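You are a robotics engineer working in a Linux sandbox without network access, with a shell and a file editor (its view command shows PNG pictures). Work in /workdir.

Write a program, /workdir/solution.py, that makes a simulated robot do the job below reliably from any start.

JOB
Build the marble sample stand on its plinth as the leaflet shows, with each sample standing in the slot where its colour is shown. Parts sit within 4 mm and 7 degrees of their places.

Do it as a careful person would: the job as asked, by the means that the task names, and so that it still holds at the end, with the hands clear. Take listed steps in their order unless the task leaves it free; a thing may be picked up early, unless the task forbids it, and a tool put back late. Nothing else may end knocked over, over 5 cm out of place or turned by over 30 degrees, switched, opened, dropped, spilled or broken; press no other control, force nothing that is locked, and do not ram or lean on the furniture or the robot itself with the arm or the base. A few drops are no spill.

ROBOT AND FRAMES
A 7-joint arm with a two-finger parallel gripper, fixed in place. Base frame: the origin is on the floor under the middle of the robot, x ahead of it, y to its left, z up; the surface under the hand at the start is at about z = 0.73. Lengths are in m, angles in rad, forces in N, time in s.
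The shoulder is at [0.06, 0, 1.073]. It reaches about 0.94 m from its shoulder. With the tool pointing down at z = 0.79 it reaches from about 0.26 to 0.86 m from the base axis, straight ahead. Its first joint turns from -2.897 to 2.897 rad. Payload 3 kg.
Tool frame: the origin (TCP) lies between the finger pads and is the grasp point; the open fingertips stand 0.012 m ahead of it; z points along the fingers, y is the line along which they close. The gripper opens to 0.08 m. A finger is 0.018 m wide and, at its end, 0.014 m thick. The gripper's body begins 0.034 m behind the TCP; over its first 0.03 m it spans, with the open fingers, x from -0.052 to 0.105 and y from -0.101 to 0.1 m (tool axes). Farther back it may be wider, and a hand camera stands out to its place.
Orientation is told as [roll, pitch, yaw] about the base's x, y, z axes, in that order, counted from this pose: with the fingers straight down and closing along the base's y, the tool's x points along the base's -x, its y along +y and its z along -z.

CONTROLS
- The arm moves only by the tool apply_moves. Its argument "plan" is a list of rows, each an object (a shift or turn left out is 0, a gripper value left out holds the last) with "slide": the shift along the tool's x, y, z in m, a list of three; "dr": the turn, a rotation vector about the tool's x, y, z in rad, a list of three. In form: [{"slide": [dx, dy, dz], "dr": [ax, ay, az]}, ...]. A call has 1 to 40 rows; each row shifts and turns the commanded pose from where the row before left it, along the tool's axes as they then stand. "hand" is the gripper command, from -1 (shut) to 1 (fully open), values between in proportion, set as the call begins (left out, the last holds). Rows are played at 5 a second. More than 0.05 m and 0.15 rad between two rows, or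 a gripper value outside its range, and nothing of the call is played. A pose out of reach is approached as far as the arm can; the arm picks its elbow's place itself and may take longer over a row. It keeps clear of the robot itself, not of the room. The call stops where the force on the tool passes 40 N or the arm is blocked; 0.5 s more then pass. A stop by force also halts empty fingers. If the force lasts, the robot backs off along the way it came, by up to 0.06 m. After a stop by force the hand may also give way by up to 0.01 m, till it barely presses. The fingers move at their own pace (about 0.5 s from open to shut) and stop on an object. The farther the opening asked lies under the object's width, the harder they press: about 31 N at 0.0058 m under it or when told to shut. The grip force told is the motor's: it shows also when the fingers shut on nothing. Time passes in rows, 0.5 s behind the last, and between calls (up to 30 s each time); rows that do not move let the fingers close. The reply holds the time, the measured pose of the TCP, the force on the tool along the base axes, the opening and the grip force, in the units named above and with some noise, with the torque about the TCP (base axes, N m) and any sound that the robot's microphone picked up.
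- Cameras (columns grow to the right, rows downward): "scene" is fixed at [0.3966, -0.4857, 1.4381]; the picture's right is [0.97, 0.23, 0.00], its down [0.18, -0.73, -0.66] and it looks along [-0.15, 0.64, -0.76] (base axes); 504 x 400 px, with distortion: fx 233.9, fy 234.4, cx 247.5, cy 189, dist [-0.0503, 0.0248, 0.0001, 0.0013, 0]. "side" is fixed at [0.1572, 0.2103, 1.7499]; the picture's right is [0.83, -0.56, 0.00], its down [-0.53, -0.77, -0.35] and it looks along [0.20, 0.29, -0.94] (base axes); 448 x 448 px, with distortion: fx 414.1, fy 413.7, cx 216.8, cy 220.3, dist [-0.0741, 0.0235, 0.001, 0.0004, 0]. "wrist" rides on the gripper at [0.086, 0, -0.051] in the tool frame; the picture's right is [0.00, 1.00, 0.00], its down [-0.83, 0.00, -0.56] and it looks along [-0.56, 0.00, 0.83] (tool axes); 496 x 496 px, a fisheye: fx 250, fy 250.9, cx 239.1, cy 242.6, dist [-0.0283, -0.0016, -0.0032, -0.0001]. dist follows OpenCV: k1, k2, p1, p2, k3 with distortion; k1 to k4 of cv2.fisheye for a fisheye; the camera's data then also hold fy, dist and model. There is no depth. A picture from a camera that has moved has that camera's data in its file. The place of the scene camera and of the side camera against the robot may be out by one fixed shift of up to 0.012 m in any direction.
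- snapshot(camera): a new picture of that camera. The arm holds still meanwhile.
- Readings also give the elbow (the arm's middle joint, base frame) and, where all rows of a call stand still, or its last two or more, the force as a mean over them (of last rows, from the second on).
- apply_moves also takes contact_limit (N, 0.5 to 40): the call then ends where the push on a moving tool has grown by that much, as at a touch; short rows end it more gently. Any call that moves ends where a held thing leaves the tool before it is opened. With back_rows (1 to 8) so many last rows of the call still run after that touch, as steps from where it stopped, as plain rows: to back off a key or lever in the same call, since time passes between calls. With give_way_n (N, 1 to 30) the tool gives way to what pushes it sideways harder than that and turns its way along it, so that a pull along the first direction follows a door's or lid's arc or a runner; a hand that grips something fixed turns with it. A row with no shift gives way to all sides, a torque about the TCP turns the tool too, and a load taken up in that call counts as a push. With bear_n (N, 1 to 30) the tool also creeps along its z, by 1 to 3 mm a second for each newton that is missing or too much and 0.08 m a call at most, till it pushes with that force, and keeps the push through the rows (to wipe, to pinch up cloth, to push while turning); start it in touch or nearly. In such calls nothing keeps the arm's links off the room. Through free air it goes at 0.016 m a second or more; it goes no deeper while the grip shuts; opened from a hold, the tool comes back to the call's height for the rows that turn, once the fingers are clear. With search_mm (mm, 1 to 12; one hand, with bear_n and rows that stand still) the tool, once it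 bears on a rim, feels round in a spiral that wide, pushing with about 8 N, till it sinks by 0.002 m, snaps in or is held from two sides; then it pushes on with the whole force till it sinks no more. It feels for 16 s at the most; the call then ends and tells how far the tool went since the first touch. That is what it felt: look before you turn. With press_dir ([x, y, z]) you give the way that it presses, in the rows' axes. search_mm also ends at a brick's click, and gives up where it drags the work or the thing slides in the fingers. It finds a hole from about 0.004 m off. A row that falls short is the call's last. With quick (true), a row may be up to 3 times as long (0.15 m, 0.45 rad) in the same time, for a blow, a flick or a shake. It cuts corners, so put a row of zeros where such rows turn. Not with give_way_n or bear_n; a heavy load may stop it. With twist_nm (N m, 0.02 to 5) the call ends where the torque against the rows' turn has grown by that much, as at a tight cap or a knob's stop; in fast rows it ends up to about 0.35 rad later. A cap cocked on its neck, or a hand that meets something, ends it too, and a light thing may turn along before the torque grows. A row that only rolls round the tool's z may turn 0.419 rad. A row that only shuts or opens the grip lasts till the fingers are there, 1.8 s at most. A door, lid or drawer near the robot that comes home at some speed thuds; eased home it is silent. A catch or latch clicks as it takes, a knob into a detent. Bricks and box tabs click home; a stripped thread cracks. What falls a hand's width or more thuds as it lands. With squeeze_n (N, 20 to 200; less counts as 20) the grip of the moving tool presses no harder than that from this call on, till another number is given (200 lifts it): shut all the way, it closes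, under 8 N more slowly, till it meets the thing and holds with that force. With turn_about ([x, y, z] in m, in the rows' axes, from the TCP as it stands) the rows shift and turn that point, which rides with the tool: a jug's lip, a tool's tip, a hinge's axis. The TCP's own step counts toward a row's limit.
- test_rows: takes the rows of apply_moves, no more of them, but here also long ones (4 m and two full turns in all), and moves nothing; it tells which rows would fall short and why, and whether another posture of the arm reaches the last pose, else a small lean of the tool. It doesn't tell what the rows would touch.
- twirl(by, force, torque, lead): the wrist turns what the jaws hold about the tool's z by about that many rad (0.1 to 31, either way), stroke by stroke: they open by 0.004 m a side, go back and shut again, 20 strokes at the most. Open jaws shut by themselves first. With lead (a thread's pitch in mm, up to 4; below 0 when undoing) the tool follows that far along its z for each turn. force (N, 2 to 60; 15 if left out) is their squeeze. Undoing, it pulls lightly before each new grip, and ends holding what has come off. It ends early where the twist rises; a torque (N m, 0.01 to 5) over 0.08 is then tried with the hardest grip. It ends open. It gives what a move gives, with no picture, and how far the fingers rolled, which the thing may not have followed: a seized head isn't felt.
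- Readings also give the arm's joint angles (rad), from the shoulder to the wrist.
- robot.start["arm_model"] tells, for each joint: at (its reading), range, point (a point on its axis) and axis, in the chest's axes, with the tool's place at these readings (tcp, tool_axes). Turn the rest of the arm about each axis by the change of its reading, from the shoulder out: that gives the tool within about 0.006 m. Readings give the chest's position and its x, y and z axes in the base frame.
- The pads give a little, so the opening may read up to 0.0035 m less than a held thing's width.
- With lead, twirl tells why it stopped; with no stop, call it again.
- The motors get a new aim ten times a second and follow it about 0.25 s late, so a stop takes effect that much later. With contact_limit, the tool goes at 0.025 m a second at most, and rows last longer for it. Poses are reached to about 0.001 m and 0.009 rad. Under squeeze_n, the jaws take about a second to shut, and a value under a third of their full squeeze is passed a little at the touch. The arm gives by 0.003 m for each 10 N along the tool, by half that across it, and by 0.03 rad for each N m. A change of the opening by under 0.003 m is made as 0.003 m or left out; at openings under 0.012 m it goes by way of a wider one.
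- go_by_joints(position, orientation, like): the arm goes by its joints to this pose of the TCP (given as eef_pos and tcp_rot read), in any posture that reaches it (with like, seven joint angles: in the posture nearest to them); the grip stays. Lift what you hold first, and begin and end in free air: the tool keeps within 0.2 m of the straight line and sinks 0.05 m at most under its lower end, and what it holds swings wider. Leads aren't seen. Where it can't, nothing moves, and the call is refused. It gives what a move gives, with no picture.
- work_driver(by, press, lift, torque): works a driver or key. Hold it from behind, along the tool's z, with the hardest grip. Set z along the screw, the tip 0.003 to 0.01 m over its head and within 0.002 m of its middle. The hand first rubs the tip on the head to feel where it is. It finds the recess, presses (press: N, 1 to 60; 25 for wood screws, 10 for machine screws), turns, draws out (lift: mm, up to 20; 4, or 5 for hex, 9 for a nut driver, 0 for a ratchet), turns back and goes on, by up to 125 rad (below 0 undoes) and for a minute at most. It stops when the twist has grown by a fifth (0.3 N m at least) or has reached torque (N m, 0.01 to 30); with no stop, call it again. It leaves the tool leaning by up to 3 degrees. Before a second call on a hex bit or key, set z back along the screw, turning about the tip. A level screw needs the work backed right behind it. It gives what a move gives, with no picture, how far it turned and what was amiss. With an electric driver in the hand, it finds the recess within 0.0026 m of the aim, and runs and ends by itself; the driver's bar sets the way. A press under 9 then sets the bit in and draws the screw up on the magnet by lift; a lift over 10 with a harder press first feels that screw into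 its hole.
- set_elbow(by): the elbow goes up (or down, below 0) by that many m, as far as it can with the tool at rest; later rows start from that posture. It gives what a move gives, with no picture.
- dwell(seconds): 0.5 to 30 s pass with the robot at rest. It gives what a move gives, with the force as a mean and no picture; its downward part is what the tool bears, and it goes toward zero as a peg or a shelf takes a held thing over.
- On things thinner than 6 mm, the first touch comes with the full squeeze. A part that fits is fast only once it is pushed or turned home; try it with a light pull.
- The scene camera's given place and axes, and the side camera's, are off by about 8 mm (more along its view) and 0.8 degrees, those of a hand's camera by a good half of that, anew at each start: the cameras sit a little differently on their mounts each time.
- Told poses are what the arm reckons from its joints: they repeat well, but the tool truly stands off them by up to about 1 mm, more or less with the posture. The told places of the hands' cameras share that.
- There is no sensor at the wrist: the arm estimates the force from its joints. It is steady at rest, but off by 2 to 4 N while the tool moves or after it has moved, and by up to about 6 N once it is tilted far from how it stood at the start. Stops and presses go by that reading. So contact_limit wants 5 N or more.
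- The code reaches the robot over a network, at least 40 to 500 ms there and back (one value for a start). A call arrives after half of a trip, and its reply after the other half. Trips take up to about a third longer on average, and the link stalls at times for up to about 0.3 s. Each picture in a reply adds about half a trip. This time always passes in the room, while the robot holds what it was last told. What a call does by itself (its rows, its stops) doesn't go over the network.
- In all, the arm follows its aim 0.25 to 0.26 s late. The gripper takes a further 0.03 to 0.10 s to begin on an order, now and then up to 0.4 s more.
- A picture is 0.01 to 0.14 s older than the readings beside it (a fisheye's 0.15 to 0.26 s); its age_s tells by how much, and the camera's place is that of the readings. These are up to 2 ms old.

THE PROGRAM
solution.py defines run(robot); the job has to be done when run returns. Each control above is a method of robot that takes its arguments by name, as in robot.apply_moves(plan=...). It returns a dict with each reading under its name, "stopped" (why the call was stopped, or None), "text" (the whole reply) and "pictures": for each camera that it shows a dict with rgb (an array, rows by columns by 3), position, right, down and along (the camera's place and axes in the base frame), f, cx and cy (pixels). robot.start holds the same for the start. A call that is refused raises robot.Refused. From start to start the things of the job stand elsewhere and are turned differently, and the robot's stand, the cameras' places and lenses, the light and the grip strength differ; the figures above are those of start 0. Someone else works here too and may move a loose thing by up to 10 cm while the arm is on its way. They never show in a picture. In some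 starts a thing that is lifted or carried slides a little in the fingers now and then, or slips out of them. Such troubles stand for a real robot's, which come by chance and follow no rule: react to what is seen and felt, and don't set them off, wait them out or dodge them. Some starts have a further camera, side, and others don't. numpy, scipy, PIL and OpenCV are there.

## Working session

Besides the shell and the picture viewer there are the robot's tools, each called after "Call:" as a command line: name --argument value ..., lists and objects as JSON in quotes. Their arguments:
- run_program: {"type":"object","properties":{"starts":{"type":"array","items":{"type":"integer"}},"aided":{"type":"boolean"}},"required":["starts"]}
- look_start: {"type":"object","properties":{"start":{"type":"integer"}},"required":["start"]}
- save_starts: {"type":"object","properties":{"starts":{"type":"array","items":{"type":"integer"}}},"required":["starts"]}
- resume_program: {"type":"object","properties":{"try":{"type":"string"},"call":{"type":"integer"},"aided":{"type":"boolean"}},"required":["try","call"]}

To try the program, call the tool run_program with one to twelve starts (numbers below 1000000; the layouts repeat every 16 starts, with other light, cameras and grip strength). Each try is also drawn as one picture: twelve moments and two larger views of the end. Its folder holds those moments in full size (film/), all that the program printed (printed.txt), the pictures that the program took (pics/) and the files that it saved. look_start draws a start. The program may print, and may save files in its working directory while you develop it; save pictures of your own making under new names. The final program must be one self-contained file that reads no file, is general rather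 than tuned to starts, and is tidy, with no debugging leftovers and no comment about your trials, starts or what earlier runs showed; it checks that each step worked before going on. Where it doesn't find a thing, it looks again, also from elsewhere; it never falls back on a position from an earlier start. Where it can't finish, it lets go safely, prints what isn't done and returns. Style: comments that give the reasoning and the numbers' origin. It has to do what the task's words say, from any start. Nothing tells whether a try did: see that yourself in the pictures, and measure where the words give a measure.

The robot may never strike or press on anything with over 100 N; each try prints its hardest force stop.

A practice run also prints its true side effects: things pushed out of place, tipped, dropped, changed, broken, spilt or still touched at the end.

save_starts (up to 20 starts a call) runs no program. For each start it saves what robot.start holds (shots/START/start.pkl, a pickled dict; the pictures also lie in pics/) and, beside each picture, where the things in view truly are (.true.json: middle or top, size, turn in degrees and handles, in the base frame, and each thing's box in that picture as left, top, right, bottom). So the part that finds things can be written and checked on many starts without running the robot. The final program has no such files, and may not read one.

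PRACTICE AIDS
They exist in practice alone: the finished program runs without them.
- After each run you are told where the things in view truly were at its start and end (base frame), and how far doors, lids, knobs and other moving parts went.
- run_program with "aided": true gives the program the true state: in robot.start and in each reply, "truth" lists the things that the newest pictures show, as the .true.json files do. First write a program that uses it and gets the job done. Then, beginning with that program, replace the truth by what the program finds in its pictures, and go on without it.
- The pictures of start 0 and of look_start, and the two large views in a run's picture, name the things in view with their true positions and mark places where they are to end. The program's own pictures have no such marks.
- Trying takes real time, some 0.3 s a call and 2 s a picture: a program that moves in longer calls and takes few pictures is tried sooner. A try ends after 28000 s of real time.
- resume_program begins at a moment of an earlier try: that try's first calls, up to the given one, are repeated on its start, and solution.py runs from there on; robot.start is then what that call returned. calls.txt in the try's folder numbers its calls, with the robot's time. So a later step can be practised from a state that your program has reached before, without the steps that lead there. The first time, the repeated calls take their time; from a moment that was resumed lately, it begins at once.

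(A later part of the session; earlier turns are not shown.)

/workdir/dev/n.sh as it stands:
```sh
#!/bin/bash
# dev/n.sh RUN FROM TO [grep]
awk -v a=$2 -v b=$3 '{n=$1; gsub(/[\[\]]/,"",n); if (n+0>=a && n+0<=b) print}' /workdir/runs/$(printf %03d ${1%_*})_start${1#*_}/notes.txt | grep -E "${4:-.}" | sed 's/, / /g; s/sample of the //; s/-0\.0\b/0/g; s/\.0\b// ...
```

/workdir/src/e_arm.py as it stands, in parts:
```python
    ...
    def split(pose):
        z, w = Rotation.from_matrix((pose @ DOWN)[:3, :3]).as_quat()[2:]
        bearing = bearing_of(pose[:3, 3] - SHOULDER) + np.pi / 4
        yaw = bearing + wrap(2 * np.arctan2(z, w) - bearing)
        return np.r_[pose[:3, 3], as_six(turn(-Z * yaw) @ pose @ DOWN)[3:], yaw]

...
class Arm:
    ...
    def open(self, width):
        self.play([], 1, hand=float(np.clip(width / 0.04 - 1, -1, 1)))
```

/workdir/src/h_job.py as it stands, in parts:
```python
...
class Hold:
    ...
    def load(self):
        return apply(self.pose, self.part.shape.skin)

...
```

```bash
cd /workdir && for s in 122 123 124 125 126 128; do echo "== $s"; W=150 dev/n.sh 29_$s 0 100000 'veins|TROUBLE|DROP|set down|drag' ; done
```

```text
== 122
[188] DROP right front row carry 44.44 8 [432.66 455.25 816.35 0.36 -0.24 -42.95]
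[190] TROUBLE right front row the arm was stopped on its way (dev drop: the held thing left the tool) dev drop: the held thing left the tool 0
[199] veins right front row 0 [0.82 0.14 0.09 0.11 0 0 0 0]
[307] DROP left back row lift 49.77 6 [317.4 481.98 787.42 0.44 0.07 -40.15]
[309] TROUBLE left back row the arm was stopped on its way (dev drop: the held thing left the tool) dev drop: the held thing left the tool 0
== 123
[156] DROP left front row carry 28.05 6 [572.08 240.27 816.94 0.12 0.14 -86.97]
[158] TROUBLE left front row the arm was stopped on its way (dev drop: the held thing left the tool) dev drop: the held thing left the tool 0
[167] veins left front row 5 [0 0 0 0 0.09 0.52 0.05 0.06]
[178] set down 0.32 True
[189] veins left front row 0 [0.82 0.05 0.06 0.05 0 0 0 0]
[225] DROP right front row carry 25.64 7 [584.57 260.93 816.19 0.41 -0.07 -85.48]
[227] TROUBLE right front row the arm was stopped on its way (dev drop: the held thing left the tool) dev drop: the held thing left the tool 0
[236] veins right front row 0 [0.78 0.15 0.08 0.06 0 0 0 0]
[246] set down -0.87 True
[257] veins right front row 0 [0.76 0.17 0.08 0.1 0 0 0 0]
[305] DROP left middle row carry 25.09 8 [636.4 161.96 815.77 0.05 0.16 -89.52]
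[307] TROUBLE left middle row the arm was stopped on its way (dev drop: the held thing left the tool) dev drop: the held thing left the tool 0
[324] DROP right middle row carry 29.05 10 [620.46 76.82 815.17 0.38 -0.38 -88.53]
[326] TROUBLE right middle row the arm was stopped on its way (dev drop: the held thing left the tool) dev drop: the held thing left the tool 0
[335] veins right middle row 0 [0.45 0.14 0.02 0 0 0 0 0]
[363] DROP centre middle row carry 30.16 2 [461.7 280.41 815.8 -0.21 0.36 -81.11]
[365] TROUBLE centre middle row the arm was stopped on its way (dev drop: the held thing left the tool) dev drop: the held thing left the tool 0
[374] veins centre middle row 0 [0.36 0.08 0.05 0.02 0 0 0 0]
[421] DROP right back row carry 41.14 4 [521.18 474.33 886.65 0.45 -0.25 -81.34]
[423] TROUBLE right back row the arm was stopped on its way (dev drop: the held thing left the tool) dev drop: the held thing left the tool 0
[432] veins right back row 6 [0 0 0 0 0.09 0.07 0.72 0.09]
[442] set down 0.5 True
[453] veins right back row 0 [0.76 0.07 0.08 0.1 0 0 0 0]
[456] TROUBLE right back row it is not where it was  62
[467] veins right back row 0 [0.72 0.09 0.09 0.08 0 0 0 0]
[474] TROUBLE right back row the fingers did not close on it stopped in row 1: the force on the tool passed its limit at  55
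[485] veins right back row 0 [0.71 0.07 0.09 0.11 0 0 0 0]
[495] set down -0.28 True
[506] veins right back row 0 [0.7 0.13 0.09 0.06 0 0 0 0]
== 124
[172] DROP right front row carry 45.35 3 [167.01 765.39 819.1 -1.96 0.53 -39.74]
[174] TROUBLE right front row the arm was stopped on its way (dev drop: the held thing left the tool) dev drop: the held thing left the tool 0
[183] veins right front row 3 [0.16 0.09 0.15 0.81 0 0 0 0]
[195] set down 0.87 True
[206] veins right front row 0 [0.8 0.16 0.09 0.13 0 0 0 0]
[217] set down 0.16 True
[228] veins right front row 0 [0.83 0.16 0.11 0.12 0 0 0 0]
[282] DROP left middle row carry 45.08 5 [302.13 658.05 814.72 -0.15 -0.08 -42.57]
[284] TROUBLE left middle row the arm was stopped on its way (dev drop: the held thing left the tool) dev drop: the held thing left the tool 0
[293] veins left middle row 3 [0.12 0.08 0.05 0.8 0 0 0 0]
[303] set down 0.84 True
[314] veins left middle row 0 [0.77 0.11 0.06 0.06 0 0 0 0]
[326] set down 0.38 True
[337] veins left middle row 0 [0.79 0.11 0.07 0.07 0 0 0 0]
[367] DROP right middle row carry 41.34 4 [214.05 623.72 815.11 0.27 0.06 -40.36]
[369] TROUBLE right middle row the arm was stopped on its way (dev drop: the held thing left the tool) dev drop: the held thing left the tool 0
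[378] veins right middle row 0 [0.66 0.1 0.06 0.03 0 0 0 0]
[406] DROP centre middle row lift 37.9 5 [197.5 607.82 775.07 0.19 0.14 -39.13]
[408] TROUBLE centre middle row the arm was stopped on its way (dev drop: the held thing left the tool) dev drop: the held thing left the tool 0
== 125
[159] DROP left front row lift 37.01 3 [611.98 212.2 773.49 0.55 -0.24 -113.95]
[161] TROUBLE left front row the arm was stopped on its way (dev drop: the held thing left the tool) dev drop: the held thing left the tool 0
[272] DROP centre middle row carry 46.6 10 [596.05 -93.67 815.37 -0.05 -0.53 -90.52]
[274] TROUBLE centre middle row the arm was stopped on its way (dev drop: the held thing left the tool) dev drop: the held thing left the tool 0
[283] veins centre middle row 0 [0.07 0.05 0.04 0 0 0 0 0]
[315] DROP left back row carry 31.17 3 [577.75 137.6 887.32 0.46 0.37 -113.75]
[317] TROUBLE left back row the arm was stopped on its way (dev drop: the held thing left the tool) dev drop: the held thing left the tool 0
[353] DROP right back row carry 44.37 3 [608.63 270.1 857.44 -0.07 0.06 -113.81]
[355] TROUBLE right back row the arm was stopped on its way (dev drop: the held thing left the tool) dev drop: the held thing left the tool 0
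[364] veins right back row 0 [0.73 0.06 0.07 0.06 0 0 0 0]
[397] DROP centre back row carry 30.49 10 [623.37 -10.78 856.35 0.18 0.02 -95.34]
[399] TROUBLE centre back row the arm was stopped on its way (dev drop: the held thing left the tool) dev drop: the held thing left the tool 0
[408] veins centre back row 1 [0.11 0.52 0.07 0.03 0 0 0 0]
[408] drag centre back row [558.73 62.2 754.43 0 0 -30] [-67.63 -99.12 0 0 0 0]
[424] veins centre back row 0 [0.53 0.07 0.03 0.11 0 0 0 0]
[434] set down -0.47 True
[445] veins centre back row 0 [0.52 0.03 0.04 0.08 0 0 0 0]
[456] set down 0.86 True
[467] veins centre back row 0 [0.55 0.05 0.09 0.08 0 0 0 0]
== 126
[186] DROP right front row carry 48.09 10 [472.52 440.81 818.57 0 0.21 -47.96]
[188] TROUBLE right front row the arm was stopped on its way (dev drop: the held thing left the tool) dev drop: the held thing left the tool 0
[197] veins right front row 1 [0.08 0.67 0.16 0.07 0 0 0 0]
[208] set down 0.19 True
[219] veins right front row 0 [0.75 0.17 0.07 0.11 0 0 0 0]
[230] set down -1.52 True
[242] veins right front row 0 [0.79 0.16 0.08 0.09 0 0 0 0]
== 128
[178] DROP right front row carry 48.98 4 [189.87 768.62 817.37 -0.89 0.22 -52.03]
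[180] TROUBLE right front row the arm was stopped on its way (dev drop: the held thing left the tool) dev drop: the held thing left the tool 0
[189] veins right front row 0 [0.83 0.15 0.08 0.09 0 0 0 0]
[200] set down -0.24 True
[211] veins right front row 0 [0.81 0.16 0.09 0.11 0 0 0 0]
[222] set down 0.9 True
[233] veins right front row 0 [0.82 0.17 0.08 0.09 0 0 0 0]
[263] DROP centre front row lift 25.6 7 [234.6 700.4 761.75 0.21 0.12 -53.6]
[265] TROUBLE centre front row the arm was stopped on its way (dev drop: the held thing left the tool) dev drop: the held thing left the tool 0
[300] DROP left middle row lift 29.53 8 [185.4 766.82 766.07 -0.58 -0.09 -53.55]
[302] TROUBLE left middle row the arm was stopped on its way (dev drop: the held thing left the tool) dev drop: the held thing left the tool 0
[430] DROP centre back row carry 36.31 2 [49.03 726.38 856.83 0.09 -0.24 -53.44]
[432] TROUBLE centre back row the arm was stopped on its way (dev drop: the held thing left the tool) dev drop: the held thing left the tool 0
[441] veins centre back row 6 [0 0 0 0 0.06 0.09 0.5 0.05]
[451] set down 0.44 True
[462] veins centre back row 0 [0.5 0.02 0.06 0.1 0 0 0 0]
[474] set down 0.13 True
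[485] veins centre back row 0 [0.44 0.03 0.04 0.09 0 0 0 0]
```

```bash
cd /workdir && cat dev/harness.py | head -80; ls runs/029_start123 | head -20
```

```text
# ---- dev harness (never in the final file)
import pickle as _pickle, time as _time, traceback as _tb
_run = run
class _Spy:
    def __init__(s, robot):
        s._r = robot; s.start = robot.start; s.Refused = robot.Refused; s.log = [('start', {}, robot.start)]
    def __getattr__(s, name):
        f = getattr(s._r, name)
        def call(**k):
            r = f(**k)
            q = dict(r)
            if q.get('pictures'):
                q['pictures'] = {c: dict(p, rgb=cv2.imencode('.png', np.asarray(p['rgb'], np.uint8))[1]) for c, p in q['pictures'].items()}
            s.log.append((name, k, q))
            return r
        return call
_notes = []
def note(*a):
    _notes.append('[%d] ' % (len(_spy.log) - 1) + ' '.join(str(np.round(x, 2).tolist()) if isinstance(x, (np.ndarray, float)) else str(x) for x in a))
def six(p):
    s = as_six(p); return np.r_[s[:3] / MM, s[3:] / DEG].round(2)
_spots = []; _spot, _like, _look = Bench.spot, like, Arm.look
def like(tone, scatter):
    f = _like(tone, scatter); f.args = (tone, scatter); return f
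def _newlook(self, picture=None):
    v = _look(self, picture); v.idx = len(_spy.log) - 1; return v
def _newspot(self, views, part, radius):
    _spots.append(dict(i=len(_spy.log) - 1, part=part.name, radius=radius, table=self.table,
        views=[(v.idx, v.camera.copy(), v.hand.copy(), v.hand_boxes, v.table) for v in views],
        things=[(t.name, t.pose.copy(), t.base and t.base.name, t.lost, getattr(t.looks, 'args', None), t.home and t.home[1]) for t in self.things]))
    return _spot(self, views, part, radius)
Bench.spot, Arm.look = _newspot, _newlook
_holds = []; _measure = Hold.measure
_shapes = dict(PLINTH=PLINTH, RAIL=RAIL, RACK=RACK, CHEEK_HOLDER=CHEEK_HOLDER, CHEEK=CHEEK, HEADER=HEADER, SAMPLE=SAMPLE, LEAFLET=LEAFLET)
def _sname(sh): return [k for k, v in _shapes.items() if v is sh][0]
def _newmeasure(self, view, others):
    v = view
    rec = dict(i=v.idx, view=(v.idx, v.camera.copy(), v.hand.copy(), v.hand_boxes, v.table), part=self.part.name, shape=_sname(self.part.shape),
        taken=self.taken.copy(), level=self.level.copy(), merit=self.merit, others=[(_sname(s), p.copy()) for s, p in others])
    _holds.append(rec)
    _measure(self, view, others)
    rec['pose'], rec['after'] = self.pose.copy(), self.merit
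Hold.measure = _newmeasure
def run(robot):
    del _spots[:], _holds[:]
    global _spy
    _spy = _Spy(robot); del _notes[:]
    t = _time.process_time()
    try:
        _run(_spy)
    except Exception:
        note(_tb.format_exc()); print(_tb.format_exc()[-600:])
    finally:
        note('cpu', _time.process_time() - t)
        _pickle.dump(_spy.log, open('log.pkl', 'wb'))
        _pickle.dump(_spots, open('spots.pkl', 'wb'))
        _pickle.dump(_holds, open('holds.pkl', 'wb'))
        open('notes.txt', 'w').write('\n'.join(_notes) + '\n')
calls.txt
film
film.png
holds.pkl
log.pkl
notes.txt
pics
printed.txt
solution.py
spots.pkl
```

```bash
cd /workdir && W=190 dev/n.sh 29_123 421 515 'grip|found|TROUBLE|set down|veins|closed|colour|refit right' | grep -v '^\[\(43[01]\|45[012]\|46[456]\|48[234]\|50[345]\)\] refit' | head -60
```

```text
[423] TROUBLE right back row the arm was stopped on its way (dev drop: the held thing left the tool) dev drop: the held thing left the tool 0
[430] found right back row 0.52 0.67 None [581.78 471.6 754.13 73.98 -59.51 -59.63] [557.41 466.03 754.45]
[432] refit right back row [-0.27 0.54 0.53 0.9 0.47 0.2] 0.76 0.66 54
[432] veins right back row 6 [0 0 0 0 0.09 0.07 0.72 0.09]
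[432] grip right back row 1.83 [0 -7.5 25 69.28 -69.28 69.28] 0 0 [0.6 0.67 0.53] [506.54 82.94 736.68 -84.96 -35.07 35.07]
[435] refit right back row [-0.03 -0.28 0.49 -0.1 0.02 -0.01] 0.73 0.67 51
[435] colour 0.96
[437] at grip [-0.18 -0.22 0.07 -0.09 0.09 0.14]
[438] closed 49.5 [0.2 2.9 0.6]
[442] set down 0.5 True
[451] found right back row 0.42 0.7 None [507.09 83.04 736.22 -85.15 -34.37 35.92] [489.43 100.73 736.29]
[453] refit right back row [-0.72 -0.48 -0.3 -0.21 -1.4 0.34] 0.68 0.67 62
[453] veins right back row 0 [0.76 0.07 0.08 0.1 0 0 0 0]
[453] grip right back row 5.79 [0 -12.61 40.99 31.33 -31.33 85.99] 0 0 [0.34 -0.37 -1.28] [488.65 0.66 730.68 0 0 -0.14]
[456] refit right back row [0.13 2.51 -0.01 0 0 -0.67] 0.08 0.07 48
[456] colour 0.48
[456] TROUBLE right back row it is not where it was  62
[465] found right back row 0.4 0.65 None [519.18 157.95 736.22 -84.32 -34.62 36.51] [501.33 175.45 736.61]
[467] refit right back row [-0.4 -0.47 0.19 -0.96 -1.71 -0.03] 0.64 0.59 76
[467] veins right back row 0 [0.72 0.09 0.09 0.08 0 0 0 0]
[467] grip right back row 4.98 [0 -10.11 40.99 31.36 -31.36 85.98] 0 0 [0.39 -0.08 -1.25] [488.65 0.66 730.68 0 0 -0.14]
[471] refit right back row [0.09 1.09 -2.27 -0.02 0.01 -0.14] 0.84 0.84 48
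[471] colour 0.96
[473] at grip [0.56 -0.45 -1.21 -0.23 0.07 -0.25]
[474] closed 55 [-1.4 4.1 0.1]
[474] TROUBLE right back row the fingers did not close on it stopped in row 1: the force on the tool passed its limit at  55
[483] found right back row 0.4 0.63 None [518.91 157.73 736.56 -84.64 -36.3 35.91] [500.86 175.03 736.52]
[485] refit right back row [0.08 -0.16 0.67 1.03 0.04 0.4] 0.63 0.55 77
[485] veins right back row 0 [0.71 0.07 0.09 0.11 0 0 0 0]
[485] grip right back row 4.54 [0 -10.11 33.17 30.57 -30.57 86.18] 0 0 [0.39 -0.12 -1.28] [488.65 0.66 730.68 0 0 -0.14]
[488] refit right back row [-0.77 0.46 -0.9 -0.01 0 -0.98] 0.78 0.77 48
[488] colour 0.99
[490] at grip [-0.3 -0.06 0.21 0.18 0.23 0.2]
[491] closed 49.5 [2.1 1.4 -0.2]
[495] set down -0.28 True
[504] found right back row 0.37 0.63 None [489.64 0.29 730.34 0.57 -0.13 0.39] [489.58 0.05 755.33]
[506] refit right back row [-0.01 -0.15 0.87 0.83 1.18 0.28] 0.59 0.57 63
[506] veins right back row 0 [0.7 0.13 0.09 0.06 0 0 0 0]
[506] grip right back row 1.67 [0 0 49.35 15.69 -15.69 89] 0 0 [0.36 0.32 -1.82] False
[509] refit right back row [0.17 0.35 -0.05 0.01 -0.11 0.45] 0.62 0.61 63
[509] colour 0.86
[511] at grip [0.92 -0.45 -0.23 -0.14 0.01 -0.01]
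[512] closed 49.5 [2.6 0 1.6]
```

```bash
cd /workdir && python - <<'P'
import pickle,numpy as np
for s in (122,123,124,125,126,128):
    L=pickle.load(open(f'runs/029_start{s}/log.pkl','rb'))
    last={}
    for n,k,r in L:
        for t in r.get('truth',[]) or []:
            last[t.get('name') or t.get('what') or str(list(t.items())[0])]=t
    print(s,[(k.split()[0], v.get('tilt'), ) for k,v in last.items() if 'marble sample' in k])
print(last)
P
```

```text
122 [('black', 0), ('yellow', 0), ('green', 0), ('red', 0), ('white', 0), ('blue', 0), ('brown', 0), ('pink', 0), ('grey', 0)]
123 [('black', 0), ('yellow', 0), ('green', 0), ('red', 0), ('white', 0), ('blue', 0), ('brown', 0), ('pink', 0), ('grey', 0)]
124 [('black', 0), ('yellow', 0), ('green', 0), ('red', 0), ('white', 0), ('blue', 0), ('brown', 0), ('pink', 0), ('grey', 0)]
125 [('black', 0), ('yellow', 0), ('green', 0), ('red', 0), ('white', 0), ('blue', 0), ('brown', 0), ('pink', 0), ('grey', 0)]
126 [('black', 0), ('yellow', 0), ('green', 0), ('red', 0), ('white', 0), ('blue', 0), ('brown', 0), ('pink', 0), ('grey', 0)]
128 [('black', 0), ('yellow', 0), ('green', 0), ('red', 0), ('white', 0), ('blue', 0), ('brown', 0), ('pink', 0), ('grey', 0)]
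{'stepped cheek': {'name': 'stepped cheek', 'centre': [0.511, 0.505, 0.823], 'size': [0.012, 0.112, 0.174], 'yaw': -45.0, 'tilt': 0, 'foot_top_z': [0.736, 0.91]}, 'slotted rail': {'name': 'slotted rail', 'centre': [0.414, 0.555, 0.782], 'size': [0.24, 0.028, 0.024], 'yaw': -45.0, 'tilt': 0, 'foot_top_z': [0.77, 0.794]}, 'header sign': {'name': 'header sign', 'centre': [0.47, 0.611, 0.903], 'size': [0.24, 0.006, 0.046], 'yaw': -45.0, 'tilt': 0, 'foot_top_z': [0.88, 0.926]}, 'black marble sample': {'name': 'black marble sample', 'centre': [0.338, 0.566, 0.765], 'size': [0.05, 0.012, 0.05], 'yaw': -45.0, 'tilt': 0, 'foot_top_z': [0.74, 0.79]}, 'yellow marble sample': {'name': 'yellow marble sample', 'centre': [0.381, 0.523, 0.765], 'size': [0.05, 0.012, 0.05], 'yaw': -45.0, 'tilt': 0, 'foot_top_z': [0.74, 0.79]}, 'green marble sample': {'name': 'green marble sample', 'centre': [0.425, 0.479, 0.765], 'size': [0.05, 0.012, 0.05], 'yaw': -45.0, 'tilt': 0, 'foot_top_z': [0.74, 0.79]}, 'red marble sample': {'name': 'red marble sample', 'centre': [0.371, 0.599, 0.807], 'size': [0.05, 0.012, 0.05], 'yaw': -45.0, 'tilt': 0, 'foot_top_z': [0.782, 0.832]}, 'white marble sample': {'name': 'white marble sample', 'centre': [0.414, 0.555, 0.807], 'size': [0.05, 0.012, 0.05], 'yaw': -45.0, 'tilt': 0, 'foot_top_z': [0.782, 0.832]}, 'blue marble sample': {'name': 'blue marble sample', 'centre': [0.458, 0.512, 0.807], 'size': [0.05, 0.012, 0.05], 'yaw': -44.0, 'tilt': 0, 'foot_top_z': [0.782, 0.832]}, 'brown marble sample': {'name': 'brown marble sample', 'centre': [0.402, 0.631, 0.849], 'size': [0.05, 0.012, 0.05], 'yaw': -45.0, 'tilt': 0, 'foot_top_z': [0.824, 0.874]}, 'pink marble sample': {'name': 'pink marble sample', 'centre': [0.446, 0.588, 0.849], 'size': [0.05, 0.012, 0.05], 'yaw':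 -45.0, 'tilt': 0, 'foot_top_z': [0.824, 0.874]}, 'grey marble sample': {'name': 'grey marble sample', 'centre': [0.49, 0.545, 0.849], 'size': [0.05, 0.012, 0.05], 'yaw': -44.0, 'tilt': 0, 'foot_top_z': [0.824, 0.874]}, 'stand plinth': {'name': 'stand plinth', 'centre': [0.423, 0.564, 0.741], 'size': [0.25, 0.176, 0.022], 'yaw': -45.0, 'tilt': 0, 'foot_top_z': [0.73, 0.752]}, 'sample holder': {'name': 'sample holder', 'centre': [0.165, 0.752, 0.739], 'size': [0.26, 0.21, 0.018], 'yaw': -54.0, 'tilt': 0, 'foot_top_z': [0.73, 0.748]}, 'leaflet': {'name': 'leaflet', 'centre': [0.421, 0.901, 0.863], 'size': [0.42, 0.193, 0.265], 'yaw': -35.0, 'tilt': 0, 'foot_top_z': [0.73, 0.995]}, 'cheek holder': {'name': 'cheek holder', 'centre': [0.69, 0.46, 0.742], 'size': [0.12, 0.14, 0.024], 'yaw': -49.0, 'tilt': 0, 'foot_top_z': [0.73, 0.754]}, 'black coupler': {'name': 'black coupler', 'centre': [0.787, 0.112, 0.738], 'size': [0.016, 0.016, 0.049], 'yaw': 45.0, 'tilt': 90, 'foot_top_z': [0.73, 0.746]}, 'white marble tile': {'name': 'white marble tile', 'centre': [-0.024, 0.848, 0.737], 'size': [0.057, 0.027, 0.015], 'yaw': -49.0, 'tilt': 0, 'foot_top_z': [0.73, 0.745]}, 'green marble tile': {'name': 'green marble tile', 'centre': [0.022, 0.897, 0.737], 'size': [0.057, 0.027, 0.015], 'yaw': -50.0, 'tilt': 0, 'foot_top_z': [0.73, 0.745]}}
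```

```bash
cd /workdir && grep -n '.\{101,\}' src/*.py | grep -v 'note(' ; cat src/a_geom.py src/b_view.py
```

```text
"""Builds the marble sample stand on its plinth as the leaflet shows.

All is found with the wrist camera: roughly by colour, then closely by fitting the edges of box
models. The colour for each slot is read from the leaflet. The parts go in by the leaflet's steps:
cheeks, rails, header, samples. Each is seen in the fingers together with the stand, lined up,
lowered by feel, and checked in a new picture once it has been let go. A part that has been moved
or has fallen is looked for again, and is set upright on the table first if need be.
"""

from contextlib import suppress
from functools import cache
from itertools import compress, islice

import numpy as np
import cv2
from scipy.optimize import least_squares, linear_sum_assignment
from scipy.spatial.transform import Rotation

# Poses are 4x4 matrices in metres; figures of the parts are written in millimetres.
MM = 1e-3
DEG = np.pi / 180
X, Y, Z = np.eye(3)
HERE = np.eye(4)
RANDOM = np.random.default_rng(0)


class Trouble(Exception):
    """A step did not go as planned."""


def shift(x=0.0, y=0.0, z=0.0):
    pose = np.eye(4)
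    pose[:3, 3] = x, y, z
    return pose


def turn(vector):
    pose = np.eye(4)
    pose[:3, :3] = Rotation.from_rotvec(vector).as_matrix()
    return pose


def step(six):
    """The pose made of a shift and a rotation vector."""
    return shift(*six[:3]) @ turn(six[3:])


def as_six(pose):
    return np.r_[pose[:3, 3], Rotation.from_matrix(pose[:3, :3]).as_rotvec()]


def inv(pose):
    out = np.eye(4)
    out[:3, :3] = pose[:3, :3].T
    out[:3, 3] = -pose[:3, :3].T @ pose[:3, 3]
    return out


def apply(pose, points):
    return points @ pose[:3, :3].T + pose[:3, 3]


def raised(pose, height):
    return shift(z=height) @ pose


def level(pose):
    """The same pose with its z axis upright."""
    return shift(*pose[:3, 3]) @ turn(Z * heading(pose))


def wrap(angle):
    return (angle + np.pi) % (2 * np.pi) - np.pi


def bearing_of(vector):
    return np.arctan2(vector[1], vector[0])


def heading(pose):
    return bearing_of(pose[:, 0])


def spread(low, high, spacing):
    """The middles of equal pieces of an interval that are no longer than spacing."""
    n = max(1, int(np.ceil((high - low) / spacing)))
    return low + (np.arange(n) + 0.5) * (high - low) / n


def all_round(degrees, spacing):
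    return np.arange(0, degrees, spacing) * DEG


def lattice(*axes):
    return np.stack(np.meshgrid(*axes, indexing="ij"), -1).reshape(-1, len(axes))


def skin(boxes, spacing):
    """Points all over the surfaces of boxes, corners and edges included."""
    out = []
    for box in boxes:
        points = lattice(*[np.linspace(a, b, int(np.ceil((b - a) / spacing)) + 1) for a, b in box])
        out.append(points[(np.isclose(points, box[:, 0]) | np.isclose(points, box[:, 1])).any(1)])
    return np.vstack(out)


def distance(boxes, points):
    """Signed distance of each point from the nearest of the boxes."""
    off = np.abs(points[:, None] - boxes.mean(2)) - 0.5 * (boxes[..., 1] - boxes[..., 0])
    return (np.linalg.norm(np.maximum(off, 0), axis=2) + np.minimum(off.max(2), 0)).min(1)


def entry(boxes, eye, rays, margin=0.0):
    """At how many times its length each ray from the eye enters the boxes, grown by margin."""
    rays = np.where(np.abs(rays) < 1e-9, 1e-9, rays)[:, None]
    a, b = (boxes[..., 0] - margin - eye) / rays, (boxes[..., 1] + margin - eye) / rays
    enter, leave = np.minimum(a, b).max(2), np.maximum(a, b).min(2)
    return np.where((enter < leave) & (leave > 0), enter, np.inf).min(1)


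def hidden(boxes, eye, points, margin):
    return entry(boxes, eye, points - eye, margin) < 1


def boxes_mm(rows):
    return np.array(rows, float).reshape(-1, 3, 2) * MM


class Shape:
    """Boxes (x0, x1, y0, y1, z0, z1 in mm) less cut-outs, with the edges that a picture shows."""

    def __init__(self, solids, cuts=(), piece=6 * MM, rounding=0.3 * MM):
        self.solids, self.cuts, self.rounding = boxes_mm(solids), boxes_mm(cuts), rounding
        self.bounds = np.c_[self.solids[..., 0].min(0), self.solids[..., 1].max(0)]
        self.centre, self.corners = self.bounds.mean(1), lattice(*self.bounds)
        self.skin = skin(self.solids, 6 * MM)
        self.core = skin(self.solids + np.array([2 * MM, -2 * MM]), 8 * MM)
        planes = [np.unique(np.r_[self.solids, self.cuts][:, a].round(6)) for a in range(3)]
        cells = lattice(*[0.5 * (p[1:] + p[:-1]) for p in planes])
        full = distance(self.solids, cells) < 0
        if len(self.cuts):
            full &= distance(self.cuts, cells) > 0
        full = np.pad(full.reshape([len(p) - 1 for p in planes]), 1)
        # An outer edge runs where just one of the four cells round a grid line is solid. Short
        # edges get four pieces too: they alone tell where a part is along its length.
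        pieces = []
        for a, b, c in ((0, 1, 2), (1, 2, 0), (2, 0, 1)):
            grid = full.transpose(a, b, c)
            for j, k in np.ndindex(len(planes[b]), len(planes[c])):
                four = grid[:, j:j + 2, k:k + 2].reshape(-1, 4)
                kind = np.where(four.sum(1) == 1, four.argmax(1), -1)
                ends = np.flatnonzero(np.diff(kind))
                for first, last in zip(ends[:-1], ends[1:]):
                    if kind[last] < 0:
                        continue
                    e = np.eye(3)
                    low, high = planes[a][first] + MM, planes[a][last] - MM
                    middles = spread(low, high, np.clip((high - low) / 3.9, MM, piece))
                    for m in middles:
                        pieces.append((m * e[a] + planes[b][j] * e[b] + planes[c][k] * e[c],
                                       e[a] * (high - low) / len(middles),
                                       e[b] * (1 - 2 * (kind[last] // 2)),
                                       e[c] * (1 - 2 * (kind[last] % 2))))
        pieces = np.array(pieces)
        self.middle, self.run, self.faces = pieces[:, 0], pieces[:, 1], pieces[:, 2:]
        # The rim of a cut-out is told apart, since the dark side of it is known.
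        self.rim = (distance(self.cuts, self.middle) < 1e-6 if len(self.cuts)
                    else np.zeros(len(pieces), bool))


def centred(x, y, half_x, half_y, z0, z1):
    return x - half_x, x + half_x, y - half_y, y + half_y, z0, z1


# The kit, as measured in close pictures. In each part's frame x runs to the right, y to the
# back and z up, as the part stands in the finished stand. Every joint has 1.5 mm of play.
PITCH = 62          # from one sample slot to the next
CHEEK_X, CHEEK_Y = 104, 20      # the plinth's long slots
FRONT_Y = -58       # the plinth's row of sample slots
CHEEK_DEPTH, SAMPLE_DEPTH = 16, 12      # of their slots
SEATS = ((-32, 40), (14, 82))   # y and floor of the rail seats in a cheek, each 12 deep
FORK = (46, 156)    # y and floor of the fork in a cheek's post
RAIL_NOTCH, HEADER_NOTCH = 6, 12        # depth of the notches by which they straddle the cheeks

# Plinth, rail and the two holders have their origin in the middle of their top.
PLINTH = Shape([centred(0, 0, 125, 88, -22, 0)],
               [centred(s * CHEEK_X, CHEEK_Y, 6.75, 56.75, -CHEEK_DEPTH, 0) for s in (-1, 1)]
               + [centred(k * PITCH, FRONT_Y, 25.75, 6.75, -SAMPLE_DEPTH, 0) for k in (-1, 0, 1)])
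RAIL = Shape([centred(0, 0, 120, 14, -24, 0)],
             [centred(k * PITCH, 0, 25.75, 6.75, -SAMPLE_DEPTH, 0) for k in (-1, 0, 1)]
             + [centred(s * CHEEK_X, 0, 6.75, 14, -24, RAIL_NOTCH - 24) for s in (-1, 1)])
RACK = Shape([centred(0, 0, 130, 105, -18, 0)], piece=10 * MM)
CHEEK_HOLDER = Shape([centred(0, 0, 60, 70, -24, 0)],
                     [centred(x, 0, 6.75, 56.75, -18, 0) for x in (-33, 33)], piece=8 * MM)
# Cheek, header and sample have theirs in the middle of their foot.
CHEEK = Shape([(-6, 6) + yz for yz in (
    (-56, 56, 0, 40), (-56, -46.75, 0, 52), (-17.25, 56, 0, 52), (-8.5, 56, 0, 82),
    (-8.5, -0.75, 0, 94), (28.75, 56, 0, 94), (36, 56, 0, 156), (36, 42.25, 0, 174),
    (49.75, 56, 0, 174))])
HEADER = Shape([centred(0, 0, 120, 3, 0, 46)],
               [centred(s * CHEEK_X, 0, 6.75, 3, 0, HEADER_NOTCH) for s in (-1, 1)])
SAMPLE = Shape([centred(0, 0, 25, 6, 0, 50)], piece=4 * MM, rounding=1.2 * MM)
# The leaflet is an A3 sheet; its origin is the middle of its lower edge, and z runs up the sheet.
LEAFLET = Shape([(-210, 210, 0, 2, 0, 297)], piece=15 * MM)
LEAFLET_LEAN = 30 * DEG

# Where the parts stand in their holders as they are delivered.
CHEEKS_HELD = [shift(x * MM, 0, -18 * MM) for x in (-33, 33)]
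SAMPLES_HELD = [shift(x * MM, y * MM, -12 * MM) for y in (-85, -30, 25) for x in (-82, 0, 82)]
HEADER_HELD = shift(0, 85 * MM, -12 * MM)

# The hand in the tool frame: the body in three tiers, a housing on one side, the camera's stalk
# and the camera on the other.
HAND_BODY = boxes_mm([(-19, 19, -102, 102, -55, -35), (-24, 24, -104, 104, -80, -55),
                      (-32, 32, -104, 104, -130, -80), (-53, -19, -15, 15, -90, -46),
                      (-48, 48, -48, 48, -230, -130)])
HAND_CAMERA = boxes_mm([(25, 80, -7, 7, -102, -68), (72, 104, -15, 15, -92, -49),
                        (104, 117, -15, 15, -92, -58)])
DOWN = np.diag([-1.0, 1.0, -1.0, 1.0])      # the tool's axes at zero roll, pitch and yaw
# The wrist camera's nominal place in the tool frame (its axes: right, down, along).
MOUNT = shift(0.0862, 0, -0.0511) @ turn(-Y * 34.26 * DEG) @ turn(Z * 90 * DEG)


def fingers(opening):
    """The boxes of both fingers: the tip, the slanting shank in two steps, and the carriage."""
    w = opening / MM / 2
    one = [(-9, 9, w, w + 15, -9, 12), (-10, 10, w + 4, w + 21, -19, -9),
           (-11, 11, w + 6, w + 27, -26, -19), (-11, 11, w + 4, w + 27, -37, -26)]
    return boxes_mm(one + [(a, b, -d, -c, e, f) for a, b, c, d, e, f in one])


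class View:
    """One picture of the wrist camera, with the hand's pose and opening when it was taken."""

    def __init__(self, picture, opening, mount_error, mount=MOUNT):
        told = np.eye(4)
        u, _, vt = np.linalg.svd(np.c_[picture["right"], picture["down"], picture["along"]])
        told[:3, :3], told[:3, 3] = u @ vt, picture["position"]
        self.told, self.hand_boxes = told, np.r_[HAND_BODY[:3], fingers(opening)]
        self.hand = told @ inv(mount)
        self.camera = told @ mount_error
        self.focal = np.array([picture["f"], picture.get("fy", picture["f"])])
        self.centre = np.array([picture["cx"], picture["cy"]])
        self.dist = np.asarray(picture["dist"], float)
        self.rgb = np.asarray(picture["rgb"], np.float32)
        # The lens blurs light, not pixel values, so edges lie true only with the gamma undone.
        self.light = (self.rgb / 255) ** 2.2

    def bent(self, angle):
        """OpenCV's fisheye model: how many focal lengths off the centre a ray's picture lies."""
        a2, k = angle * angle, self.dist
        return angle * (1 + a2 * (k[0] + a2 * (k[1] + a2 * (k[2] + a2 * k[3]))))

    def pixels(self, points):
        local = apply(inv(self.camera), points)
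        radius = np.hypot(local[..., 0], local[..., 1]) + 1e-12
        bent = self.bent(np.minimum(np.arctan2(radius, local[..., 2]), 1.5))
        return local[..., :2] * (bent / radius)[..., None] * self.focal + self.centre

    def rays(self, pixels):
        """The directions in which pixels look."""
        flat, angles = (pixels - self.centre) / self.focal, np.linspace(0, 1.3, 200)
        radius = np.linalg.norm(flat, axis=1) + 1e-12
        angle = np.interp(radius, self.bent(angles), angles)
        local = np.c_[flat * (np.sin(angle) / radius)[:, None], np.cos(angle)]
        return local @ self.camera[:3, :3].T

    def inside(self, pixels, border=6):
        """Whether pixels lie in the picture and in the lens's circle (1.02 focal lengths)."""
        size = np.array(self.rgb.shape[1::-1]) - 1
        return ((np.linalg.norm(pixels - self.centre, axis=-1) < 1.02 * self.focal[0] - border)
                & (pixels > border).all(-1) & (pixels < size - border).all(-1))

    def open_to(self, points, things=(), margin=1.2 * MM):
        """Whether points can be seen past the hand and past things, given as (shape, pose)."""
        seen = self.inside(self.pixels(points))
        for boxes, pose in [(self.hand_boxes, self.hand)] + [(s.solids, p) for s, p in things]:
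            if seen.any():
                back = inv(pose)
                eye = apply(back, self.camera[:3, 3])
                seen[seen] = ~hidden(boxes, eye, apply(back, points[seen]), margin)
        return seen


def sample_image(image, pixels, smooth=cv2.INTER_LINEAR):
    flat = pixels.reshape(-1, 2).astype(np.float32)
    count = len(flat)
    # remap wants a map of under 32767 rows and columns.
    flat = np.pad(flat, ((0, 1024 - count % 1024), (0, 0))).reshape(-1, 1024, 2)
    out = cv2.remap(image, flat, None, smooth, borderMode=cv2.BORDER_REPLICATE)
    return out.reshape((-1,) + image.shape[2:])[:count].reshape(pixels.shape[:-1] + image.shape[2:])
```

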